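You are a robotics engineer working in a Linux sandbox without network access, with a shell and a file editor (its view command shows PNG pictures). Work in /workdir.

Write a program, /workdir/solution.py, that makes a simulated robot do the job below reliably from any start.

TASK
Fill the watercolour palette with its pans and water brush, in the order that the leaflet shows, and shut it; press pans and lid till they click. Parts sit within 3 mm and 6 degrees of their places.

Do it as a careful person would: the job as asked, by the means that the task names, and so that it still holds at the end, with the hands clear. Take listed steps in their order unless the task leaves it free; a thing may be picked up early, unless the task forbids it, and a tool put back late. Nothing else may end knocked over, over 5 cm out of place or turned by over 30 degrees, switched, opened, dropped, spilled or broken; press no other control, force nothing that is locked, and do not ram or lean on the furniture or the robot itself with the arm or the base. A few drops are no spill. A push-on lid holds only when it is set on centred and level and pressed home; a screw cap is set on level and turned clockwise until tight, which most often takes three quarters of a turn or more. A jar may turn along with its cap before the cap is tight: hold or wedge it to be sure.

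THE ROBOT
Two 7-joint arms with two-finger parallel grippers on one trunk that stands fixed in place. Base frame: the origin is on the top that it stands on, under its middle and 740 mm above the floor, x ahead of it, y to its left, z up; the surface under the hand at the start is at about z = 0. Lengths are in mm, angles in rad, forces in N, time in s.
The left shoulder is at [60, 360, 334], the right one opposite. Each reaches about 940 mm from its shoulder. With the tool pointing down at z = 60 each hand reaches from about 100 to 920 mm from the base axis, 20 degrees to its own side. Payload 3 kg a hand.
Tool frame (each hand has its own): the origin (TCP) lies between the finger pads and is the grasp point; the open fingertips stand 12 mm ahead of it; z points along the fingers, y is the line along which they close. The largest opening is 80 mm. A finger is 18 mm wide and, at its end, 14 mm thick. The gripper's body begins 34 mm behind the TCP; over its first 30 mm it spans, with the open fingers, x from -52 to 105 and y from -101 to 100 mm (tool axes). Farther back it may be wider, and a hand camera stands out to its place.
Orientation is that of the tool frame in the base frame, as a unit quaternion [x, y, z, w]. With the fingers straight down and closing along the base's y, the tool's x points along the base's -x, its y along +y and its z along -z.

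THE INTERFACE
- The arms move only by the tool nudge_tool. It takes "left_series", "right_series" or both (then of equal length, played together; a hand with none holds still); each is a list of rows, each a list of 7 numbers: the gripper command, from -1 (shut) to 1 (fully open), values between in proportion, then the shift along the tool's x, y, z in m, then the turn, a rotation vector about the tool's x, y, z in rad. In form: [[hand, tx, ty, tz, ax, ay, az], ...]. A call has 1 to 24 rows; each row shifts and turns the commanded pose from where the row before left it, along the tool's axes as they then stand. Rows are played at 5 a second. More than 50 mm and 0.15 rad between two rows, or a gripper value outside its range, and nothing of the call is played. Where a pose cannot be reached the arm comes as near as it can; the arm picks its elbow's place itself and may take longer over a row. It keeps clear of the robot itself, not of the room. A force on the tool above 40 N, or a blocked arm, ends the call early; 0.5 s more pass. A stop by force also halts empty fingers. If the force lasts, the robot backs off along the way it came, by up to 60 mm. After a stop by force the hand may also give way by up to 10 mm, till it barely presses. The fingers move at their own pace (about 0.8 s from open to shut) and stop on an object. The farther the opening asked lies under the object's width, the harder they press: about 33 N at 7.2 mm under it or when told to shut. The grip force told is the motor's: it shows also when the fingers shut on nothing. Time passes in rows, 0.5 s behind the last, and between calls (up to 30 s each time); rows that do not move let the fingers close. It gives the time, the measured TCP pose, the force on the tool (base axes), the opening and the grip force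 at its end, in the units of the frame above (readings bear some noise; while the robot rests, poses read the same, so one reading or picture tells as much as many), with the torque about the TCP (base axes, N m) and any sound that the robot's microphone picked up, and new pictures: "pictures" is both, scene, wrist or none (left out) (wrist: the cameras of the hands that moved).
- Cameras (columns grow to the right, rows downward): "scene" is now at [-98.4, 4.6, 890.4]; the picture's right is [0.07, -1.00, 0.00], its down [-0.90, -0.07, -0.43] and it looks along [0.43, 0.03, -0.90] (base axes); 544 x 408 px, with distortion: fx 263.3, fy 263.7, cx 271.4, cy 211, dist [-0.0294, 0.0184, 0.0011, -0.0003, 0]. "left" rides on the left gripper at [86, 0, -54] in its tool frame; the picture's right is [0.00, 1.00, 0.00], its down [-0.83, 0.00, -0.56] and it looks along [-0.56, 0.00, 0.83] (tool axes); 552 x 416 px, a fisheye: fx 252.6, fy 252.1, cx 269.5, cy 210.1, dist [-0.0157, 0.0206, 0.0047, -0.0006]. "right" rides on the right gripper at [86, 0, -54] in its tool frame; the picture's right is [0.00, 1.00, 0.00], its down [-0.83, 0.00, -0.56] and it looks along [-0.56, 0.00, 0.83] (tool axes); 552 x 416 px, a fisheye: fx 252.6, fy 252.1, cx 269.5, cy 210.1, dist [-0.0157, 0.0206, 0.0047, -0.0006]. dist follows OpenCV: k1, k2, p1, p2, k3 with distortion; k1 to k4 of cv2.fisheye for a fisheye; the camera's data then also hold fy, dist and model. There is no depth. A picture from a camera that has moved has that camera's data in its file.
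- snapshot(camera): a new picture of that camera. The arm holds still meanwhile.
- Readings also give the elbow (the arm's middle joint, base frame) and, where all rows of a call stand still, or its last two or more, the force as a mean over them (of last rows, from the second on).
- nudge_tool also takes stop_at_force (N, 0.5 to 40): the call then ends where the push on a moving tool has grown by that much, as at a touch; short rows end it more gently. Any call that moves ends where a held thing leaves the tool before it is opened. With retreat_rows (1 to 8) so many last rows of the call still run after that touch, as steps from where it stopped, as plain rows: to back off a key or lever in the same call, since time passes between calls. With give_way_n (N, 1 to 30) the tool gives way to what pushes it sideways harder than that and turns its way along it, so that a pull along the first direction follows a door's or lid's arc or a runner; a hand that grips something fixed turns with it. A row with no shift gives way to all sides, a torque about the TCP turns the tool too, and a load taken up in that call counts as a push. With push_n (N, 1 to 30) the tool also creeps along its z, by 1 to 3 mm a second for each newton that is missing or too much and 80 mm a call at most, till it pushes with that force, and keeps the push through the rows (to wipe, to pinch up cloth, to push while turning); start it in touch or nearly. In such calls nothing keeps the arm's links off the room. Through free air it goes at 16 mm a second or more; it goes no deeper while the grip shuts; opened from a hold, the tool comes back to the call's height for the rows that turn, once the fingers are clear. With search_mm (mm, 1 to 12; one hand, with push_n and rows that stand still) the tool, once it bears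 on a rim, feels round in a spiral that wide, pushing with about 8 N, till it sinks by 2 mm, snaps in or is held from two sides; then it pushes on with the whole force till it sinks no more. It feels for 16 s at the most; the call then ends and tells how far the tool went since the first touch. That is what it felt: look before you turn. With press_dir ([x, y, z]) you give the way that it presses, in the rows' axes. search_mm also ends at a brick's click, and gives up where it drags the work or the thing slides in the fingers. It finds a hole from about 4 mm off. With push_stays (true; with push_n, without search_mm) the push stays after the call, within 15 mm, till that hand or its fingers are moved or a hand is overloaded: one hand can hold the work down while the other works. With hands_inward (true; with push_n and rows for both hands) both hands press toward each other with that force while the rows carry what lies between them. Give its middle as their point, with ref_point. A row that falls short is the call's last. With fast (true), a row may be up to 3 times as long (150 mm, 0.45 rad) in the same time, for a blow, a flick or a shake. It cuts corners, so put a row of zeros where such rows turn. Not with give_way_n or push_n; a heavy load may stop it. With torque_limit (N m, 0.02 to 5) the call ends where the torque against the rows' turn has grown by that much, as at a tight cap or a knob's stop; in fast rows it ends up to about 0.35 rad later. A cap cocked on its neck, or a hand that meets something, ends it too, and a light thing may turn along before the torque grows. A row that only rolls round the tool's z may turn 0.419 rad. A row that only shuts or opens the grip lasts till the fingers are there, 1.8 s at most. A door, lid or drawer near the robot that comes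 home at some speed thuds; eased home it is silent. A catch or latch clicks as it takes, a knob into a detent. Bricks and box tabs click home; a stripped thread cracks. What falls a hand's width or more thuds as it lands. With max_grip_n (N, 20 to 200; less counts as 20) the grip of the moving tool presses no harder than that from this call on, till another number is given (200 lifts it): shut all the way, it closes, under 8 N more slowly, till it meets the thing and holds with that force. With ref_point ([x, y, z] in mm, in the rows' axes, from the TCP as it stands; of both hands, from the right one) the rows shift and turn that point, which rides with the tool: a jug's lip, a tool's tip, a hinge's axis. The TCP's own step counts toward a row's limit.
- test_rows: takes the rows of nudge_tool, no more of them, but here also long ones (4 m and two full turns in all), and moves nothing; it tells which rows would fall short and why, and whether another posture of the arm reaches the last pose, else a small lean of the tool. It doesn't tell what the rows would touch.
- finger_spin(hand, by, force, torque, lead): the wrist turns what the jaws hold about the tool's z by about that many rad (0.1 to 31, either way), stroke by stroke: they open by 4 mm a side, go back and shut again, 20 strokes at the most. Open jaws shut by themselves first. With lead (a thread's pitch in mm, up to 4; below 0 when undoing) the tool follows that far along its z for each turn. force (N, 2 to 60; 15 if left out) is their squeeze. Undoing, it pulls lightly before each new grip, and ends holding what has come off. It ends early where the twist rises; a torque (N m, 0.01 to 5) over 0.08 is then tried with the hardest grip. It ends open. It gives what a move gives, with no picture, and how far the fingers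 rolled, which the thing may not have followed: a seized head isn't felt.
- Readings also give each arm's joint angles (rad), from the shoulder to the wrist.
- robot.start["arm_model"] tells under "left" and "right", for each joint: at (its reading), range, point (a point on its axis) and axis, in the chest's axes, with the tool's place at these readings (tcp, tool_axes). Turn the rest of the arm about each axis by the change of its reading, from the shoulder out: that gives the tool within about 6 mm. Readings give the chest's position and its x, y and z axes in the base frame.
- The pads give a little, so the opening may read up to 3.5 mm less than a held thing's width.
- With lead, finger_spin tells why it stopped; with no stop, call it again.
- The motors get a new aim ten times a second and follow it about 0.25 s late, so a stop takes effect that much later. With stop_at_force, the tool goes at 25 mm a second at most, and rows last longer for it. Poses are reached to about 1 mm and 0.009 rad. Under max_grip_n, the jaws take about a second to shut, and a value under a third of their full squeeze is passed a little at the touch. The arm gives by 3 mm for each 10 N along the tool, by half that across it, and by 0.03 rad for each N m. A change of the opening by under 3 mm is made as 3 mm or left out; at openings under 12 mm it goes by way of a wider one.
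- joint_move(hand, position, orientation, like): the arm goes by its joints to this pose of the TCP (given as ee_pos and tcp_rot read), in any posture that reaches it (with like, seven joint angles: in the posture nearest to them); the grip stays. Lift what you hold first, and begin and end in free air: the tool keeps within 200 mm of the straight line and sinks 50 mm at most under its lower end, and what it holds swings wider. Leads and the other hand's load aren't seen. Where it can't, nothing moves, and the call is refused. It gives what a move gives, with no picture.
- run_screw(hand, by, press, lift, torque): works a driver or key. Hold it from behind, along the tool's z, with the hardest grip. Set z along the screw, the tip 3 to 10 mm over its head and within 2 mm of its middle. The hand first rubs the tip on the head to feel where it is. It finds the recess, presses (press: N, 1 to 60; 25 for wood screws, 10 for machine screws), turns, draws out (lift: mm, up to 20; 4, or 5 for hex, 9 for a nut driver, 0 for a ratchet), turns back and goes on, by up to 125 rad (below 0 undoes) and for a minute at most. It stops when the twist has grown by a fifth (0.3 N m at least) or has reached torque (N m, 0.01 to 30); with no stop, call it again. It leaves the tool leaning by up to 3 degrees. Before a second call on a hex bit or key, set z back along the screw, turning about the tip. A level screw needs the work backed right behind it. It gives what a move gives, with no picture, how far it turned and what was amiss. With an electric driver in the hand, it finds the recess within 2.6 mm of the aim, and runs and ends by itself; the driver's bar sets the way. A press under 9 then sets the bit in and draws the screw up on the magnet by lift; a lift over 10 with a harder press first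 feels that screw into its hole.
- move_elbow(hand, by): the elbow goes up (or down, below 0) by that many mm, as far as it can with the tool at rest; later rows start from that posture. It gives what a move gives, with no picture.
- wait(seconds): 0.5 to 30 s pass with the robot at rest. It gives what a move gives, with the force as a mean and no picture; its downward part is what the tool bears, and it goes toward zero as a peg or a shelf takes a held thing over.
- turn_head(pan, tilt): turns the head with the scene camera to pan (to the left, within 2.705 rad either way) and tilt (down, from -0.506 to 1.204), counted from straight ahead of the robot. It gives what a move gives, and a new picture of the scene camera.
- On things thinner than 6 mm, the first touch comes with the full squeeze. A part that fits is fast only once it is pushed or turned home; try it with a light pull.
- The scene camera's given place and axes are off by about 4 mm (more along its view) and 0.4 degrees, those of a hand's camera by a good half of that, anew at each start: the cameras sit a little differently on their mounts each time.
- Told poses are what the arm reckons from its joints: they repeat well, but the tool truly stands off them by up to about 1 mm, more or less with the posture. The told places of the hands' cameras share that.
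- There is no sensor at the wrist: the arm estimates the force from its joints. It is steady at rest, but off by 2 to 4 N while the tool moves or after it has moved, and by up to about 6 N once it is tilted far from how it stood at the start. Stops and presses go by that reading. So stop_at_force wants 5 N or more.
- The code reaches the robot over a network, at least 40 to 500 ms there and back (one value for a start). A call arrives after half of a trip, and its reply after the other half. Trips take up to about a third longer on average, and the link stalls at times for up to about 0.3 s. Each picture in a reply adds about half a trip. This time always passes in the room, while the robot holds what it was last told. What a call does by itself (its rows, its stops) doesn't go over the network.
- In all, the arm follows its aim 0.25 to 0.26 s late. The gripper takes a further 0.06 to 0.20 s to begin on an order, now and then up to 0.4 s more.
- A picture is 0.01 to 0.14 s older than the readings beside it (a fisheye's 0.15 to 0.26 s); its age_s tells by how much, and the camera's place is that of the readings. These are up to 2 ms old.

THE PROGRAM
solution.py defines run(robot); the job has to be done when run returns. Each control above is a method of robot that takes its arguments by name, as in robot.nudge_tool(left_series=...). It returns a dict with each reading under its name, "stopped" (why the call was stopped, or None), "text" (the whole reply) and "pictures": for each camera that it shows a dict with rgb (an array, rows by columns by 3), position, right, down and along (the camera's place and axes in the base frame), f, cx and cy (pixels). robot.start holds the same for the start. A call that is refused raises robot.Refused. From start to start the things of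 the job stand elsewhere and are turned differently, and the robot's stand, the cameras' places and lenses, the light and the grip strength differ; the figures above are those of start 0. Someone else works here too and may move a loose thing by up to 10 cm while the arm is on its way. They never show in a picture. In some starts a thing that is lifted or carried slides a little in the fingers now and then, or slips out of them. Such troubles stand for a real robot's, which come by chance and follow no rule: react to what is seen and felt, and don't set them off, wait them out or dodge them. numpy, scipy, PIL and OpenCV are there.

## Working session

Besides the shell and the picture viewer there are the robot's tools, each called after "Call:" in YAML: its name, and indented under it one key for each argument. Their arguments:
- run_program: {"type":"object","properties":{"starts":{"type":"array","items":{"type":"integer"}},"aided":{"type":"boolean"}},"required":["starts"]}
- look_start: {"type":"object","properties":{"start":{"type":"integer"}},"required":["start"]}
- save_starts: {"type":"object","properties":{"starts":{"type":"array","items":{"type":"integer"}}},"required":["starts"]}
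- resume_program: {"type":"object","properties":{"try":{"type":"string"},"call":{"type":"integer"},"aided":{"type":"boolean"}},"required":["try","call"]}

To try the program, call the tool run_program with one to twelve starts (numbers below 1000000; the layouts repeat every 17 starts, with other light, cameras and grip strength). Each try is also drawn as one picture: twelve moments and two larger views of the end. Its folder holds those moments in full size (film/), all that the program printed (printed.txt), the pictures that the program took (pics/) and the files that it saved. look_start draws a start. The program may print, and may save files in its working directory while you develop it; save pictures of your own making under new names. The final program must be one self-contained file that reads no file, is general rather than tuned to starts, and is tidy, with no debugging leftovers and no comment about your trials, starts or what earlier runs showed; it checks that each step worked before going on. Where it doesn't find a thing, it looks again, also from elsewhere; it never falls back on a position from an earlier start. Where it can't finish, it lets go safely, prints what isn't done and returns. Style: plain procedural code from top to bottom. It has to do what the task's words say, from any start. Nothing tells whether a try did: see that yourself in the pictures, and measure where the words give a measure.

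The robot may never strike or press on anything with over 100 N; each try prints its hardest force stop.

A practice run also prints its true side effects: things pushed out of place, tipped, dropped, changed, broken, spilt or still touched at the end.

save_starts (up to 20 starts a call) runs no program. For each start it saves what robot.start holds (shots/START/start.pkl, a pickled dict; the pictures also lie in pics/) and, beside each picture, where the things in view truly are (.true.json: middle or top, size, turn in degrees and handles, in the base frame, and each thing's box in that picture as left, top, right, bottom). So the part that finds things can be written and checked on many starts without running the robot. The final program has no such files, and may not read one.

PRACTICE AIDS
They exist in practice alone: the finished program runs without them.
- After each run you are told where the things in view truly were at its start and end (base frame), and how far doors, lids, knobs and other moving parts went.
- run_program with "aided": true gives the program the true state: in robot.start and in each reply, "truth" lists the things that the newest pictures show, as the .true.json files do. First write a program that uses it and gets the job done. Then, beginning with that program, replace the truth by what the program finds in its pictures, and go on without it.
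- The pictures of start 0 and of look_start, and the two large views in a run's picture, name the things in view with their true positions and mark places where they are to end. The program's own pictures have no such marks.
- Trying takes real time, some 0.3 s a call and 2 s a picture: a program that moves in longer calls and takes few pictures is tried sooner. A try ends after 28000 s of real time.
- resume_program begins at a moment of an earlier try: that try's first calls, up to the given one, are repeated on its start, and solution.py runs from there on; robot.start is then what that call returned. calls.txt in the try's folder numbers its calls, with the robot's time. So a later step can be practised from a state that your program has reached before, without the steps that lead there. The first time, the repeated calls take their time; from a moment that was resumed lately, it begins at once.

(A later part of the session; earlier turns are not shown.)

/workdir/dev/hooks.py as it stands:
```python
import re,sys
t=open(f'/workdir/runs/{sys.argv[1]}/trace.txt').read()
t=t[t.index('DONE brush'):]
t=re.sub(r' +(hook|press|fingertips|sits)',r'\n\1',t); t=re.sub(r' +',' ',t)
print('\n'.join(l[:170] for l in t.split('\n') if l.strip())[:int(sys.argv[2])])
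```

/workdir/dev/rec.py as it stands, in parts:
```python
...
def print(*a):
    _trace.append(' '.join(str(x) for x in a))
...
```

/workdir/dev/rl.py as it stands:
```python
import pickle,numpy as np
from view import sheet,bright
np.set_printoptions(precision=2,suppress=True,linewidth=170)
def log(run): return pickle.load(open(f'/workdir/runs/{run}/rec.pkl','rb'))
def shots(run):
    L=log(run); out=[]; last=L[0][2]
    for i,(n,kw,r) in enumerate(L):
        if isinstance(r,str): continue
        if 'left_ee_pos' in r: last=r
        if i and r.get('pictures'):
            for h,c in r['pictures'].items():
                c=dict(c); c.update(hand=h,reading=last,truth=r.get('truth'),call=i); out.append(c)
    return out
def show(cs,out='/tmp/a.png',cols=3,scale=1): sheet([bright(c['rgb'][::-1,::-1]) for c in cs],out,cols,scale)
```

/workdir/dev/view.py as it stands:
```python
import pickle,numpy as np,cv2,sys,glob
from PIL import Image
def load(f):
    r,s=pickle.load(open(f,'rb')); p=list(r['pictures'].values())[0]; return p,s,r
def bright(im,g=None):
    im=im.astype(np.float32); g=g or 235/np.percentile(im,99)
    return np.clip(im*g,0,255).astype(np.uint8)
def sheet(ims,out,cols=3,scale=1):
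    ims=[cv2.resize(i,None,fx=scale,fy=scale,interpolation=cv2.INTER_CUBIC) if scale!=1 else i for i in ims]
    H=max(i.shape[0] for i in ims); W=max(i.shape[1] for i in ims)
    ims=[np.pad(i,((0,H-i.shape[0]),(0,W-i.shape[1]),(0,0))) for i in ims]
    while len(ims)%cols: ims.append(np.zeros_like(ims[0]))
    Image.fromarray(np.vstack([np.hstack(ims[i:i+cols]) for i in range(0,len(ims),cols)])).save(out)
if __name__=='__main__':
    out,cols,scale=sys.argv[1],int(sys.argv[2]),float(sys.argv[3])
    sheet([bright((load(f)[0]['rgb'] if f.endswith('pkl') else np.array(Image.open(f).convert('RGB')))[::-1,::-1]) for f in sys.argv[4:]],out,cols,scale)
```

```bash
cd /workdir/dev; python3 hooks.py 035_start235 3500; echo;  python3 hooks.py 035_start232 4500; cat calls.py t37.py
```

```text
DONE brush 487.4
plan lid right 2.92 [359. 416.62 28.34 0.26 -0.01 1.57] 80 [260.44 417.63 32.49 0.26 0. 1.57] [pic 66 call 419] refit palette 0.84 False (259.7 390.0 10.8 | 0.4 0.0 yaw -
 [pic 67 call 423] refit lid 0.9 False (360.1 390.6 15.0 | -0.0 -0.0 yaw -0.2)
 [pic 68 call 426] refit lid 0.72 False (360.0 390.7 15.0 | -0.1 0.0 yaw -0.2)
 held lid 59.6 True (-0.0 28.0 13.5 | -164.9 0.0 yaw 90.0)
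 [pic 69 call 431] grip lid 0.62 70 (-0.2 0.0 0.6 | 0.0 0.0 yaw -0.4)
lid: it slipped out of the fingers; looking again
 [pic 70 call 442] [pic 71 call 446] refit palette 0.25 False None
 refit lid 0 True (259.7 392.2 24.4 | 0.2 -0.2 yaw 1.9)
plan lid right 5.01 [259.13 407.18 35.43 0. -0. 4.75] 80 None
 [pic 72 call 452] refit lid 0.94 False (259.6 393.2 25.3 | -0.2 0.0 yaw 1.8)
plan lid right 4.69 [259.65 393.22 36.33 -0. 0. 1.6 ] 80 None
 [pic 73 call 459] refit lid 0.92 False (260.3 393.0 25.4 | 0.1 -0.0 yaw 1.8)
 refit lid 0.88 False (259.9 393.1 25.5 | -0.1 0.0 yaw 1.9)
 [pic 74 call 462] refit lid 0.9 False (260.1 393.0 25.5 | 0.1 0.1 yaw 1.8)
 refit lid 0.89 False (259.9 393.0 25.6 | -0.0 0.0 yaw 1.9)
 held lid 59.5 False (-0.0 -0.3 11.0 | 179.8 0.0 yaw 90.0)
down lid [359.12 327.96 28.38 0. -0. 1.57] [pic 75 call 473] refit lid 0.91 False (359.5 329.1 15.7 | 0.1 0.0 yaw -0.4)
plan lid right 1.66 [359.55 329.12 26.65 0. 0. 1.56] 80 [259.68 389.9 29.82 0.01 0. 1.57] [pic 76 call 479] refit palette 0.84 False (259.9 390.0 11.3 | 0.4 0.2 yaw -0.2)
 [pic 77 call 483] refit lid 0.97 False (359.5 329.3 15.3 | 0.1 -0.0 yaw -0.3)
 [pic 78 call 486] refit lid 0.93 False (359.5 329.3 15.3 | 0.0 -0.0 yaw -0.3)
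 held lid 59.5 True (-0.0 -0.1 11.7 | 180.0 0.0 yaw 90.0)
 [pic 79 call 491] grip lid 0.81 123 (0.0 0.0 0.3 | -0.2 0.0 yaw -0.2)
 [pic 80 call 495] grip lid 0.89 134 (0.0 0.0 0.1 | 0.1 0.0 yaw -0.0)
 [pic 81 call 498] grip lid 0.87 131 (-0.1 0.1 -0.2 | -0.1 0.0 yaw 0.1)
hook [ 7.49 -6.46 16.29 0.05 0.11 0. ] [-0.474 -0.313 -0.929 -0.001 0.01 0.005] [-0.4 -1.9 -2.9]
hook [ 7.49 -6.46 16.29 0.05 0.11 0. ] [ 0.926 0.187 0.471 0.007 -0.001 -0.005] [-1.5 -1.2 -2.9]
hook [ 7.46 -6.4 6.29 0.05 0.11 0. ] [-0.044 -0.179 -0.229 -0.004 -0.005 0.004] [-0.4 -0.2 -1.2]
hook [ 7.48 -1.2 6.32 0.05 0.11 0. ] [-0.26 -1.779 -0.464 -0.006 0.001 -0.003] [-1. -4.2 -1.6]
hook [7.24 0.36 3.14 0. 0.11 0. ] [ 0.075 0.57 0.212 0.002 0.001 -0.002] [-0.3 -3.9 -2.1]
hook [2.84 0.17 3.16 0. 0.11 0. ] [ 0.976 0.956 -0.4 0.001 -0.001 -0.002] [ 0.8 -3.6 -1.6]
hook [0. 0. 0. 0. 0. 0.] [0.017 1.026 1.556 0.006 0.019 0.004] [ 2.3 2. -1.7]
press [258.4, 392.5, 34.1] [ 2. 0.4 -2.1] False
press [257.6, 393.1, 32.6] [-3. 0.4 0.9] False
press [257.6, 392.6, 32.4] [-2.5 0.2 1.6] False
press [257.8, 392.4, 32.6] [-2.4 0. 1.9] False
press [257.8, 392.4, 32.6] [-2.3 0.1 1.8] False
press [257.8, 392.4, 32.6] [-2.1 0.2 1.7] False
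press [257.8, 392.4, 32.6] [-2.1 0.1 1.7] False
press [257.8, 392.4, 32.6] [-2.3 0.3 1.8] False
 [pic 82 call 526] refit lid 0.73 False (256.8 392.9 19.4 | -0.1 0.0 yaw 0.1)
sits lid (-0.8 -0.1 0.1 | -0.4 -0.2 yaw 0.2)
lid: the arm fell short; looking again
 [pic 83 call 537] [pic 84 call 541] refit palette 0.33 False None
 refit lid 0 True (256.2 391.9 20.2 | 0.2 -0.1 yaw 0.0)
 [pic 85 call 546] refit lid 0.79 False (256.9 393.6 19.7 | 0.0 -0.0 yaw 0.1)
sits lid (-0.7 0.6 0.4 | -0.4 -0.2 yaw 0.3)
lid: the arm fell short; looking again
 [pic 86 call 557] [pic 87 call 561] refit palette 0.35 False None
 refit lid 0 True (256.4 391.9 20.2 | 0.2 -0.0 yaw 0.1)
 

DONE brush 614.5
plan lid right 2.65 [357.8 417.32 28.26 0.27 -0.01 1.57] 80 [260.75 419.04 31.69 0.26 0.01 1.56] [pic 72 call 475] refit palette 0.8 False (260.2 390.9 10.4 | 0.2 0.0 yaw
 [pic 73 call 479] refit lid 0.93 False (359.5 388.8 14.7 | -0.1 -0.0 yaw -0.2)
 [pic 74 call 482] refit lid 0.87 False (359.6 389.0 14.8 | -0.2 -0.0 yaw -0.2)
 held lid 59.4 True (0.0 27.8 13.1 | -164.8 -0.0 yaw 90.0)
 [pic 75 call 487] grip lid 0.59 66 (0.1 0.0 0.4 | -0.1 -0.0 yaw 0.1)
 [pic 76 call 491] grip lid 0.83 92 (0.0 -0.0 -0.0 | 0.1 0.0 yaw 0.1)
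 [pic 77 call 494] grip lid 0.72 80 (-0.0 -0.0 0.0 | -0.0 0.0 yaw 0.0)
hook [ 7.64 -6.52 17.59 0.05 0.11 -0.01] [ 0.003 0.743 -1.042 0.002 -0.003 -0.003] [-1.9 1.4 0.6]
hook [ 7.64 -6.52 17.59 0.05 0.11 -0.01] [ 0.203 -0.557 -0.142 0.002 -0.003 -0.003] [-0.7 1.6 1.4]
hook [ 7.63 -6.49 7.59 0.05 0.11 -0.01] [ 0.007 0.115 1.058 -0.004 0.004 0.003] [0.5 1.1 1.5]
hook [ 7.67 -1.29 7.6 0.05 0.11 -0.01] [-0.129 -1.585 -0.656 -0.007 -0.002 0.001] [ 0.3 -3.2 0.8]
hook [ 7.38 0.34 3.16 0. 0.11 -0.01] [-0.438 0.585 -0.318 -0.001 -0.004 0.001] [-0.7 -3.5 1.3]
hook [ 2.98 0.17 3.16 0. 0.11 -0.01] [0.663 0.755 0.981 0.007 0.004 0.003] [ 0.9 -0.9 -0.6]
hook [0. 0. 0. 0. 0. 0.] [ 0.239 0.026 -0.254 0.001 -0.007 -0. ] [2.5 0.9 0. ]
press [259.0, 420.2, 32.7] [1.2 0.7 2. ] False
press [258.7, 420.5, 32.7] [2.1 0.4 3.4] False
press [258.7, 420.5, 32.5] [1. 1.2 4.4] False
press [258.6, 420.7, 32.3] [ 1.9 -0.6 5.9] False
press [258.5, 420.8, 32.3] [0.7 0. 8.8] False
press [258.4, 420.8, 32.3] [ 0.6 -0.1 8.7] False
press [258.4, 420.8, 32.3] [ 0.6 -0.1 8.6] False
press [258.4, 420.8, 32.3] [ 0.6 -0.1 8.7] False
press [258.4, 420.8, 32.3] [0.6 0. 8.5] False
 [pic 78 call 523] refit lid 0.81 False (257.9 395.3 19.0 | -0.2 0.0 yaw -0.4)
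sits lid (-0.4 2.5 0.6 | -0.4 -0.0 yaw -0.0)
lid: the arm fell short; looking again
 [pic 79 call 534] [pic 80 call 538] refit palette 0.33 False None
 refit lid 0 True (256.6 394.3 20.6 | -0.5 -0.0 yaw -0.4)
 [pic 81 call 543] refit lid 0.79 False (257.7 394.4 19.5 | -0.1 0.0 yaw -0.4)
sits lid (-0.6 1.5 1.1 | -0.2 -0.0 yaw -0.0)
fingertips 7.1160151218159555 [ 0.6 -1.1 0.5]
plan lid right 5.03 [257.71 394.42 30.51 -0. 0. 1.56] 80 None
 [pic 82 call 553] refit lid 0.95 False (258.0 394.1 19.1 | -0.0 -0.0 yaw -0.4)
 [pic 83 call 556] refit lid 0.91 False (258.0 394.2 19.2 | -0.0 -0.0 yaw -0.4)
 held lid 59.4 False (-0.0 0.3 10.5 | 179.8 0.0 yaw 90.0)
down lid [358. 309.4 27.8 0. -0. 1.56] [pic 84 call 567] refit lid 0.89 False (358.8 309.3 15.2 | 0.0 0.0 yaw -0.3)
plan lid right 1.96 [359.01 337.34 27.27 0.13 -0. 1.56] 80 [258.47 420.84 30.54 0.13 -0. 1.56] [pic 85 call 573] refit palette 0.85 False (258.2 394.3 10.4 | 0.1 0.2 yaw 
 [pic 86 call 577] refit lid 0.92 False (359.0 309.3 14.6 | -0.0 0.0 yaw -0.4)
 [pic 87 call 580] refit lid 0.83 False (359.0 309.4 14.8 | -0.2 0.0 yaw -0.3)
 held lid 59.4 True (-0.0 28.1 12.3 | -172.2 0.0 yaw 90.0)
 [pic 88 call 585] grip lid 0.59 68 (-0.0 -0.0 0.4 | -0.1 -0.0 yaw -0.3)
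 [pic 89 call 589] grip lid 0.86 100 (-0.1 -0.0 0.1 | 0.1 0.0 yaw 0.0)
 [pic 90 call 592] grip lid 0.84 97 (0.0 -0.0 -0.0 | 0.0 -0.0 yaw -0.0)
hook [ 7.6 -6.45 17.6 0.05 0.11 -0.01] [ 0.09 -0.164 -0.279 0. 0.005 0.003] [ 0.1 -0.7 -0.4]
hook [ 7.6 -6.45 17.6 0.05 0.11 -0.01] [ 0.19 -0.064 0.021 0. 0.002 0.003] [ 0. -0.6 -0.4]
hook [ 7.57 -6.44 7.6 0.05 0.11 -0.01] [-0.376 0.625 0.321 0.002 -0.006 -0.003] [-0.4 -1.6 -0.1]
hook [ 7.6 -1.24 7.6 0.05 0.11 -0.01] [ 0.391 -1.175 -0.485 -0.001 -0.006 -0.004] [-0.4 -3.8 0.7]
hook [ 7.29 0.35 3.15 0. 0.11 -0.01] [-0.002 -0.261 -0.229 -0.006 0.007 0.003] [-0.3 -7.2 2. ]
hook [ 2.89 0.18 3.16 0. 0.11 -0.01] [ 1.199 0.411 -0.044 0.004 -0.003 0.004] [ 2.3 -3. 0.2]
hook [0. 0. 0. 0. 0. 0.] [ 0.493 0.789 1.418 0.009 -0.008 -0. ] [ 5. -0.6 1.5]
press [257.4, 424.8, 32.9] [ 3.6 -2.2 2.1] False
press [257.4, 424.7, 32.6] [ 3.4 -1.9 2.2] False
press [257.4, 424.0, 31.9] [ 4.2 -0.3 2.7] False
press [257.3, 424.5, 31.4] [ 3.8 -3. 5.2] False
press [257.3, 424.2, 31.4] [4.2 0.2 6.6] False
press [256.8, 424.4, 31.4] [ 5. -1.1 7.6] False
press [256.8, 424.4, 31.3] [ 3.5 -1.5 11.1] False
press [257.3, 424.4, 30.2] [ 4.9 -3.8 13.3] True
 [pic 91 call 620] refit lid 0.87 False (256.7 396.8 18.1 | 0.0 0.0 yaw -0.3)
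sits lid (-0.0 -0.4 -0.2 | -0.1 -0.2 yaw 0.0)
DONE lid 783.7
The palette is filled and shut.
import sys; from rl import *
from scipy.spatial.transform import Rotation
L=log(sys.argv[1]); a,b=int(sys.argv[2]),int(sys.argv[3])
for i in range(a,b):
    n,kw,r=L[i]
    if isinstance(r,str): print(i,n,'REFUSED',r[:150]); continue
    if n=='nudge_tool':
        h='left' if 'left_series' in kw else 'right'; rows=np.array(kw[h+'_series'])
        print(i,h[0],len(rows),'g%.0f'%((rows[-1,0]+1)*40),(rows[:,1:4].sum(0)*1000).round(1),{k:v for k,v in kw.items() if 'series' not in k} or '','->',r[h+'_ee_pos'],'F',r[h+'_force'],'w',r[h+'_gripper_width'],'j',np.round(r[h+'_joint angles'],2).tolist() if len(sys.argv)>4 else '',(r['stopped'] or '')[:90],'SNAP' if 'snap' in r['text'] else '')
    else: print(i,n, r['text'][:200] if n=='test_rows' and 'short' in r['text'] else '')
import pickle,sys,numpy as np
d='/workdir/runs/'+sys.argv[1]; log=pickle.load(open(d+'/rec.pkl','rb'))
for i in range(int(sys.argv[2]),min(len(log),int(sys.argv[3]))):
    n,kw,r=log[i]
    if n=='snapshot':
        print(i,[(t['name'][-7:],t['centre'],t['yaw'],t['tilt']) for t in r['truth'] if t['name'] in('palette lid','watercolour palette','water brush','small board')], np.round(log[i-1][2]['right_ee_pos'],1))
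```

```bash
cd /workdir/dev; python3 calls.py 035_start231 530 549; python3 t37.py 035_start231 515 570; python3 - <<'E'
from rl import *
L=log('035_start231')
for i in (540,541,542,543): print(i, L[i][2]['text'][:900] if not isinstance(L[i][2],str) else L[i][2]); print()
print([t for t in L[567][2]['truth'] if 'lid' in t['name']])
E
tail -30 ../runs/035_start231/printed.txt; ls ../runs/035_start231
```

```text
530 r 1 g0 [-0.8  0.5  4.9]  -> [266.3, 420.1, 36.1] F [0.8, -5.8, 0.4] w 59.6 j   
531 r 1 g0 [-0.5  4.8  0.4]  -> [262.1, 421.2, 37.0] F [3.0, -3.4, -0.9] w 59.6 j   
532 r 1 g0 [1.8 3.1 3.9]  -> [259.0, 421.3, 34.5] F [4.2, -2.1, 0.3] w 59.6 j   
533 r 1 g0 [ 0.3 -0.   1.2]  -> [258.8, 421.2, 33.4] F [3.7, -1.1, 1.5] w 59.6 j   
534 r 1 g0 [0.2 0.1 1.2]  -> [258.7, 421.2, 33.3] F [3.5, -2.0, 2.5] w 59.6 j   
535 r 1 g0 [0.3 0.1 1.2]  -> [258.6, 421.3, 32.9] F [2.8, -2.3, 4.6] w 59.6 j   
536 r 1 g0 [0.3 0.2 1.2]  -> [258.6, 421.5, 32.6] F [2.4, -2.7, 5.6] w 59.6 j   
537 r 1 g0 [0.4 0.2 1.2]  -> [258.5, 421.6, 32.4] F [1.7, -4.4, 8.2] w 59.6 j   
538 r 1 g0 [0.7 0.3 1.5]  -> [258.5, 421.6, 32.4] F [1.8, -4.3, 8.0] w 59.6 j   
539 r 1 g0 [0.8 0.3 2.1]  -> [258.5, 421.7, 32.4] F [1.6, -4.1, 8.1] w 59.6 j   
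540 r 1 g0 [1.  0.3 2.8]  -> [258.5, 421.7, 32.4] F [1.6, -4.0, 8.1] w 59.6 j   
541 r 1 g0 [1.2 0.3 3.7]  -> [258.4, 421.7, 32.5] F [3.0, -0.7, 7.3] w 59.6 j   
542 r 1 g69 [0. 0. 0.]  -> [258.3, 421.6, 32.6] F [0.5, -0.7, 0.9] w 68.4 j   SNAP
543 r 2 g69 [ -9.8  -0.1 -35.2]  -> [256.6, 420.7, 63.7] F [0.5, -2.2, -0.5] w 68.4 j   
544 move_elbow 
545 test_rows 
546 test_rows 
547 r 4 g80 [ 1.6 -0.4  3.1]  -> [257.7, 420.2, 60.2] F [-0.6, -2.6, -0.3] w 79.6 j   
548 wait 
518 [('r brush', [244.0, 390.0, 18.0], 180.0, 90), ('tte lid', [263.0, 392.0, 50.0], -89.0, 0), ('palette', [261.0, 391.0, 11.0], -90.0, 0), ('l board', [340.0, 390.0, 12.0], -90.0, 0)] [262.2 420.4  62.8]
521 [('r brush', [244.0, 390.0, 18.0], 180.0, 90), ('tte lid', [261.0, 390.0, 39.0], -90.0, 1), ('palette', [261.0, 391.0, 11.0], -90.0, 0), ('l board', [340.0, 390.0, 12.0], -90.0, 0)] [260.9 418.7  51.9]
549 [('r brush', [243.0, 392.0, 18.0], -180.0, 90), ('tte lid', [259.0, 393.0, 20.0], -90.0, 0), ('palette', [259.0, 393.0, 11.0], -90.0, 0), ('l board', [340.0, 390.0, 12.0], -90.0, 0)] [257.7 420.2  60.4]
558 [('r brush', [243.0, 392.0, 18.0], -180.0, 90), ('tte lid', [259.0, 393.0, 20.0], -90.0, 0), ('palette', [259.0, 393.0, 11.0], -90.0, 0), ('l board', [340.0, 390.0, 12.0], -90.0, 0)] [301.2 168.7 220.3]
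562 [('r brush', [243.0, 392.0, 18.0], -180.0, 90), ('tte lid', [259.0, 393.0, 20.0], -90.0, 0), ('palette', [259.0, 393.0, 11.0], -90.0, 0), ('l board', [340.0, 390.0, 12.0], -90.0, 0)] [300.4 338.1 219.5]
567 [('r brush', [243.0, 392.0, 18.0], -180.0, 90), ('tte lid', [259.0, 393.0, 20.0], -90.0, 0), ('palette', [259.0, 393.0, 11.0], -90.0, 0), ('l board', [340.0, 390.0, 12.0], -90.0, 0)] [259.6 419.4  65.1]
540 t: 653.3
left_ee_pos: [250.0, 720.2, 290.0]
left_tcp_rot: [0.002, 1.0, 0.0, 0.002]
left_force: [-0.5, -0.4, -0.6]
left_torque: [0.04, -0.02, 0.05]
left_gripper_width: 80.0
left_grasp_force: 0.0
left_joint angles: [-0.113, -0.621, -0.927, 2.552, -0.557, 1.068, -0.651]
left_elbow: [-90.1, 409.1, 620.1]
right_ee_pos: [258.5, 421.7, 32.4]
right_tcp_rot: [0.704, -0.698, -0.094, -0.096]
right_force: [1.6, -4.0, 8.1]
right_torque: [-0.09, -0.26, 0.04]
right_gripper_width: 59.6
right_grasp_force: 30.0
right_joint angles: [1.005, 1.21, 0.476, 1.11, -0.546, 0.675, -0.049]
right_elbow: [200.0, -67.9, 376.9]
right joints allow a turn about the tool's z of: [0.873, 0.0]
chest position: [-0.0, 0.1, 333.9]
chest axes: [[1.0, 0.0, 0.0001], [0.0, 1.0, 0.0001], [-0.0001, -0.0001, 1.0]]
head pan, tilt: [0.916, 1.018]

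541 t: 654.3
left_ee_pos: [250.0, 720.2, 290.0]
left_tcp_rot: [0.002, 1.0, 0.0, 0.002]
left_force: [-0.4, -0.4, -0.6]
left_torque: [0.04, -0.02, 0.04]
left_gripper_width: 80.0
left_grasp_force: 0.1
left_joint angles: [-0.113, -0.621, -0.927, 2.552, -0.557, 1.068, -0.651]
left_elbow: [-90.1, 409.1, 620.1]
right_ee_pos: [258.4, 421.7, 32.5]
right_tcp_rot: [0.703, -0.698, -0.095, -0.096]
right_force: [3.0, -0.7, 7.3]
right_torque: [-0.1, -0.27, 0.09]
right_gripper_width: 59.6
right_grasp_force: 30.5
right_joint angles: [1.005, 1.208, 0.476, 1.114, -0.548, 0.672, -0.047]
right_elbow: [200.1, -67.9, 378.0]
right hand out of reach, approached as far as the arm can: row 1 (row 1: the arm would meet the robot's body; short by 4.0 mm and 0.0 rad)
right joints allow a turn about the tool's z of: [0.873, 0.0]
chest position: [-0.0, 0.1, 333.9]
chest axes: [[1.0, 0.0, 0.0001], [0.0, 1.0, 0.0001], [-0.00

542 t: 655.9
left_ee_pos: [250.0, 720.2, 289.9]
left_tcp_rot: [0.002, 1.0, 0.0, 0.002]
left_force: [-0.4, -0.3, -0.5]
left_mean force: [-0.4, -0.37, -0.56]
left_torque: [0.03, -0.01, 0.05]
left_gripper_width: 80.0
left_grasp_force: 0.0
left_joint angles: [-0.113, -0.621, -0.927, 2.552, -0.557, 1.068, -0.651]
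left_elbow: [-90.1, 409.1, 620.1]
right_ee_pos: [258.3, 421.6, 32.6]
right_tcp_rot: [0.704, -0.697, -0.094, -0.096]
right_force: [0.5, -0.7, 0.9]
right_mean force: [0.75, -0.96, 1.06]
right_torque: [0.06, -0.05, 0.04]
right_gripper_width: 68.4
right_grasp_force: 0.0
right_joint angles: [1.007, 1.208, 0.476, 1.114, -0.548, 0.672, -0.047]
right_elbow: [200.1, -67.9, 378.0]
right joints allow a turn about the tool's z of: [0.873, 0.0]
chest position: [-0.0, 0.1, 333.9]
chest axes: [[1.0, 0.0, 0.0], [0.0, 1.0, 0.0], [0.0, 0.0, 1.0]]
head pan, tilt: [0.916, 1.018]
heard: snap

543 t: 656.9
left_ee_pos: [250.0, 720.3, 289.9]
left_tcp_rot: [0.002, 1.0, -0.001, 0.002]
left_force: [-0.5, -0.2, -0.6]
left_torque: [0.01, -0.04, 0.02]
left_gripper_width: 80.0
left_grasp_force: 0.1
left_joint angles: [-0.113, -0.621, -0.927, 2.552, -0.557, 1.068, -0.651]
left_elbow: [-90.1, 409.1, 620.1]
right_ee_pos: [256.6, 420.7, 63.7]
right_tcp_rot: [0.704, -0.698, -0.097, -0.091]
right_force: [0.5, -2.2, -0.5]
right_torque: [0.21, 0.17, -0.06]
right_gripper_width: 68.4
right_grasp_force: 0.1
right_joint angles: [0.986, 1.14, 0.497, 1.162, -0.531, 0.7, -0.049]
right_elbow: [202.8, -74.0, 399.8]
right joints allow a turn about the tool's z of: [0.873, 0.0]
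chest position: [-0.0, 0.1, 333.9]
chest axes: [[1.0, 0.0, 0.0], [0.0, 1.0, 0.0], [0.0, 0.0, 1.0]]
head pan, tilt: [0.916, 1.018]

[{'name': 'palette lid', 'centre': [259.0, 393.0, 20.0], 'size': [188.0, 60.0, 20.0], 'yaw': -90.0, 'tilt': 0, 'foot_top_z': [10.0, 30.0]}]
pan 4: there is no way to take pan 4; looking again
lid: there is no way to take lid; looking again
The palette is filled and shut.
calls.txt
film
film.png
pics
printed.txt
rec.pkl
solution.py
trace.txt
```

```bash
cd /workdir/dev; cat > t40.py <<'E'
import pickle,sys,glob,numpy as np
for d in sorted(glob.glob('/workdir/runs/03[15]_*')):
    log=pickle.load(open(d+'/rec.pkl','rb'))
    snaps=[i for i,(n,kw,r) in enumerate(log) if not isinstance(r,str) and 'snap' in r.get('text','').split('heard')[-1] and 'heard' in r.get('text','')]
    last=[r for n,kw,r in log if n=='snapshot' and not isinstance(r,str) and r.get('truth')][-1]
    lid=[t for t in last['truth'] if 'lid' in t['name']]
    i=snaps[-1]
    h='left' if 'left_series' in log[i][1] else 'right'
    print(d[-12:],len(snaps),i,len(log),h,[(log[k][2][h+'_ee_pos'][2],log[k][2][h+'_force'][2]) for k in (i-3,i-2,i-1,i) if h+'_ee_pos' in log[k][2]],log[i][2][h+'_gripper_width'],[(t['centre'],t['tilt'],t['foot_top_z']) for t in lid])
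E
python3 t40.py
```

```text
031_start205 8 544 554 right [(31.2, 2.1), (31.2, 3.9), (31.1, 8.1), (30.4, 8.1)] 59.3 [([259.0, 238.0, 19.0], 0, [9.0, 29.0])]
031_start206 8 459 469 right [(30.0, 5.7), (30.0, 7.6), (29.9, 9.3), (29.0, 8.7)] 59.4 [([259.0, 189.0, 19.0], 0, [9.0, 29.0])]
031_start209 8 577 588 right [(29.5, 5.4), (29.5, 7.0), (29.4, 9.1), (28.4, 9.0)] 59.5 [([260.0, 393.0, 19.0], 0, [9.0, 29.0])]
031_start210 8 524 534 right [(30.6, 6.2), (30.6, 8.6), (30.4, 10.4), (29.6, 11.4)] 59.4 [([261.0, 192.0, 19.0], 0, [9.0, 29.0])]
031_start211 8 495 505 right [(32.0, 5.0), (31.7, 8.7), (31.6, 10.2), (30.9, 11.2)] 59.6 [([260.0, 287.0, 19.0], 0, [9.0, 29.0])]
031_start212 8 694 704 right [(30.7, 5.4), (30.6, 7.9), (30.6, 9.4), (29.5, 13.3)] 59.6 [([210.0, 140.0, 19.0], 0, [9.0, 29.0])]
031_start213 8 453 463 right [(30.6, 4.3), (30.6, 6.8), (30.3, 8.3), (29.5, 12.6)] 59.5 [([260.0, 239.0, 19.0], 0, [9.0, 29.0])]
031_start214 8 563 574 right [(32.7, 4.3), (32.6, 6.1), (32.3, 9.1), (31.5, 12.1)] 59.5 [([260.0, 394.0, 19.0], 0, [9.0, 29.0])]
031_start215 8 513 524 right [(32.5, 5.2), (32.4, 6.7), (32.3, 8.4), (31.3, 10.6)] 59.6 [([260.0, 396.0, 19.0], 0, [9.0, 29.0])]
031_start217 8 477 487 right [(30.8, 3.8), (30.6, 7.0), (30.4, 9.6), (29.6, 14.1)] 59.4 [([210.0, 140.0, 19.0], 0, [9.0, 29.0])]
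031_start218 8 475 486 right [(31.7, 6.0), (31.7, 7.0), (31.7, 7.9), (30.9, 10.0)] 59.7 [([260.0, 395.0, 19.0], 0, [9.0, 29.0])]
031_start220 8 484 494 right [(31.2, 2.2), (31.1, 5.9), (31.0, 8.4), (29.8, 8.6)] 59.4 [([260.0, 290.0, 19.0], 0, [9.0, 29.0])]
035_start221 8 385 395 right [(30.3, 5.0), (30.3, 7.2), (30.1, 8.8), (28.9, 12.4)] 59.4 [([260.0, 139.0, 19.0], 0, [9.0, 29.0])]
035_start224 8 486 496 right [(32.7, 6.1), (32.6, 8.4), (32.6, 10.8), (31.6, 13.7)] 59.5 [([259.0, 188.0, 19.0], 0, [9.0, 29.0])]
035_start225 8 448 458 right [(30.0, 2.0), (29.9, 5.1), (29.9, 7.4), (29.0, 7.3)] 59.4 [([259.0, 189.0, 19.0], 0, [9.0, 29.0])]
035_start226 8 553 564 right [(33.1, 3.7), (33.0, 5.4), (32.8, 8.5), (31.5, 10.4)] 59.6 [([259.0, 395.0, 19.0], 0, [9.0, 29.0])]
035_start227 8 576 586 right [(30.5, 2.1), (30.4, 6.9), (30.3, 8.9), (29.2, 9.8)] 59.5 [([260.0, 190.0, 19.0], 0, [9.0, 29.0])]
035_start229 8 403 413 right [(30.5, 3.4), (30.5, 5.2), (30.4, 8.6), (29.5, 6.2)] 59.5 [([208.0, 139.0, 19.0], 0, [9.0, 29.0])]
035_start231 8 542 569 right [(32.4, 8.1), (32.4, 8.1), (32.5, 7.3), (32.6, 0.9)] 68.4 [([259.0, 393.0, 20.0], 0, [10.0, 30.0])]
035_start232 9 611 622 right [(31.4, 6.6), (31.4, 7.6), (31.3, 11.1), (30.2, 13.3)] 59.4 [([257.0, 397.0, 19.0], 0, [9.0, 29.0])]
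035_start233 8 415 425 right [(32.0, 3.3), (31.9, 4.7), (31.8, 7.5), (30.5, 10.3)] 59.4 [([259.0, 190.0, 19.0], 0, [9.0, 29.0])]
035_start234 8 362 372 right [(30.3, 2.0), (30.2, 3.9), (30.1, 6.0), (29.1, 9.4)] 59.6 [([209.0, 139.0, 19.0], 0, [9.0, 29.0])]
035_start235 7 372 912 right [(31.8, 6.4), (31.8, 10.8), (31.7, 13.2), (30.6, 15.1)] 29.2 [([257.0, 394.0, 20.0], 0, [10.0, 30.0])]
035_start236 8 478 488 right [(29.6, 4.8), (29.4, 7.2), (29.2, 11.3), (28.4, 10.7)] 59.4 [([259.0, 189.0, 19.0], 0, [9.0, 29.0])]
```

```bash
cd /workdir/dev; cat t12.py; grep -h -B1 "^sits lid" ../runs/03[15]_*/trace.txt | grep -o "refit lid [0-9.]* [A-Za-z]*" | sort | uniq -c | head -40; python3 t12.py 035_start231 83 86
```

```text
from lib import *
import sys
run=sys.argv[1]; ids=[int(a) for a in sys.argv[2:]]
vs=cviews(run)
ims=[]
for i in ids:
    v=vs[i]; im=(255*np.clip(v['rgb']/np.percentile(v['rgb'],98),0,1)**0.75).astype(np.uint8).copy()
    for t in v['truth'] or []:
        if 'pan' in t['name']:
            p=project(v,np.array(t['centre'],float)+[0,0,5.7]); cv2.circle(im,tuple(p.round().astype(int)),2,(0,255,0),-1)
            if np.linalg.norm(np.array(t['centre'])-v['tool'][:3,3])<120: print(i,t['name'],t['centre'],t.get('turn'),t.get('size'))
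    print(i,v['hand'],v['tool'][:3,3].round(1),v.get('age_s'))
    ims.append(im[::-1,::-1])
while len(ims)%2: ims.append(0*ims[0])
Image.fromarray(np.vstack([np.hstack(ims[k:k+2]) for k in range(0,len(ims),2)])).save('/tmp/o.png')
83 watercolour pan [267.0, 468.0, 18.0] None [19.0, 30.0, 12.0]
83 watercolour pan [267.0, 443.0, 18.0] None [19.0, 30.0, 12.0]
83 watercolour pan [267.0, 418.0, 18.0] None [19.0, 30.0, 12.0]
83 watercolour pan [267.0, 393.0, 18.0] None [19.0, 30.0, 12.0]
83 watercolour pan [267.0, 368.0, 18.0] None [19.0, 30.0, 12.0]
83 watercolour pan [267.0, 343.0, 18.0] None [19.0, 30.0, 12.0]
83 watercolour pan [267.0, 318.0, 18.0] None [19.0, 30.0, 12.0]
83 right [257.1 420.5  60.4] 0.239
86 watercolour pan [267.0, 468.0, 18.0] None [19.0, 30.0, 12.0]
86 watercolour pan [267.0, 443.0, 18.0] None [19.0, 30.0, 12.0]
86 watercolour pan [267.0, 418.0, 18.0] None [19.0, 30.0, 12.0]
86 watercolour pan [267.0, 393.0, 18.0] None [19.0, 30.0, 12.0]
86 watercolour pan [267.0, 368.0, 18.0] None [19.0, 30.0, 12.0]
86 watercolour pan [267.0, 343.0, 18.0] None [19.0, 30.0, 12.0]
86 watercolour pan [267.0, 318.0, 18.0] None [19.0, 30.0, 12.0]
86 right [259.3 419.   65. ] 0.236
```

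View /tmp/o.png

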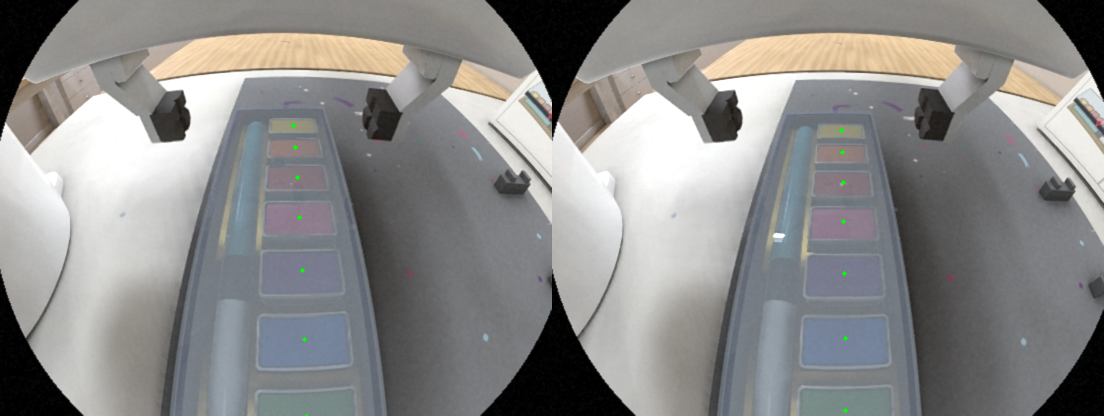

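```bash
cd /workdir/dev; for d in ../runs/03[15]_*; do grep -a "refit lid" $d/trace.txt | tail -1 | grep -ao "refit lid.*"; done
```

```text
refit lid 0.84 False (260.5 237.3 18.7 | -0.1 0.0 yaw 0.0)
refit lid 0.92 False (259.9 188.0 18.2 | -0.2 0.0 yaw -0.3)
refit lid 0.77 False (260.4 392.6 17.6 | -0.0 -0.0 yaw -0.0)
refit lid 0.87 False (262.9 192.5 18.5 | 0.1 -0.0 yaw -0.3)
refit lid 0.73 False (261.6 286.8 17.9 | 0.1 0.0 yaw -0.5)
refit lid 0.77 False (209.8 139.1 18.1 | -0.1 -0.0 yaw 0.5)
refit lid 0.91 False (261.9 238.7 19.0 | -0.1 -0.0 yaw -0.0)
refit lid 0.76 False (259.8 394.0 18.5 | 0.1 -0.0 yaw -1.0)
refit lid 0.73 False (259.8 396.1 18.3 | 0.1 -0.0 yaw -0.3)
refit lid 0.84 False (210.6 139.9 18.7 | 0.2 0.0 yaw 0.5)
refit lid 0.7 False (260.4 393.6 18.2 | 0.2 0.0 yaw -0.5)
refit lid 0.75 False (259.1 289.4 18.9 | -0.1 -0.0 yaw 0.0)
refit lid 0.87 False (260.2 138.3 18.5 | -0.1 -0.0 yaw -0.1)
refit lid 0.77 False (259.1 186.9 18.7 | -0.0 0.0 yaw -0.2)
refit lid 0.8 False (258.9 188.0 18.1 | 0.0 0.0 yaw 0.1)
refit lid 0.76 False (259.8 393.7 19.2 | 0.2 0.0 yaw -0.0)
refit lid 0.81 False (260.4 189.4 19.0 | -0.0 -0.0 yaw 0.2)
refit lid 0.75 False (207.7 137.7 18.5 | 0.1 -0.0 yaw 0.3)
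refit lid 0.66 False (258.4 391.6 19.5 | -0.1 -0.0 yaw 0.3)
refit lid 0.87 False (256.7 396.8 18.1 | 0.0 0.0 yaw -0.3)
refit lid 0.81 False (259.9 190.7 19.4 | 0.1 0.0 yaw -0.7)
refit lid 0.9 False (209.3 138.9 18.4 | 0.1 0.0 yaw -0.2)
refit lid 0.81 False (257.2 393.8 19.8 | -0.0 0.0 yaw 0.1)
refit lid 0.83 False (257.9 188.4 18.0 | 0.1 0.0 yaw -0.3)
```

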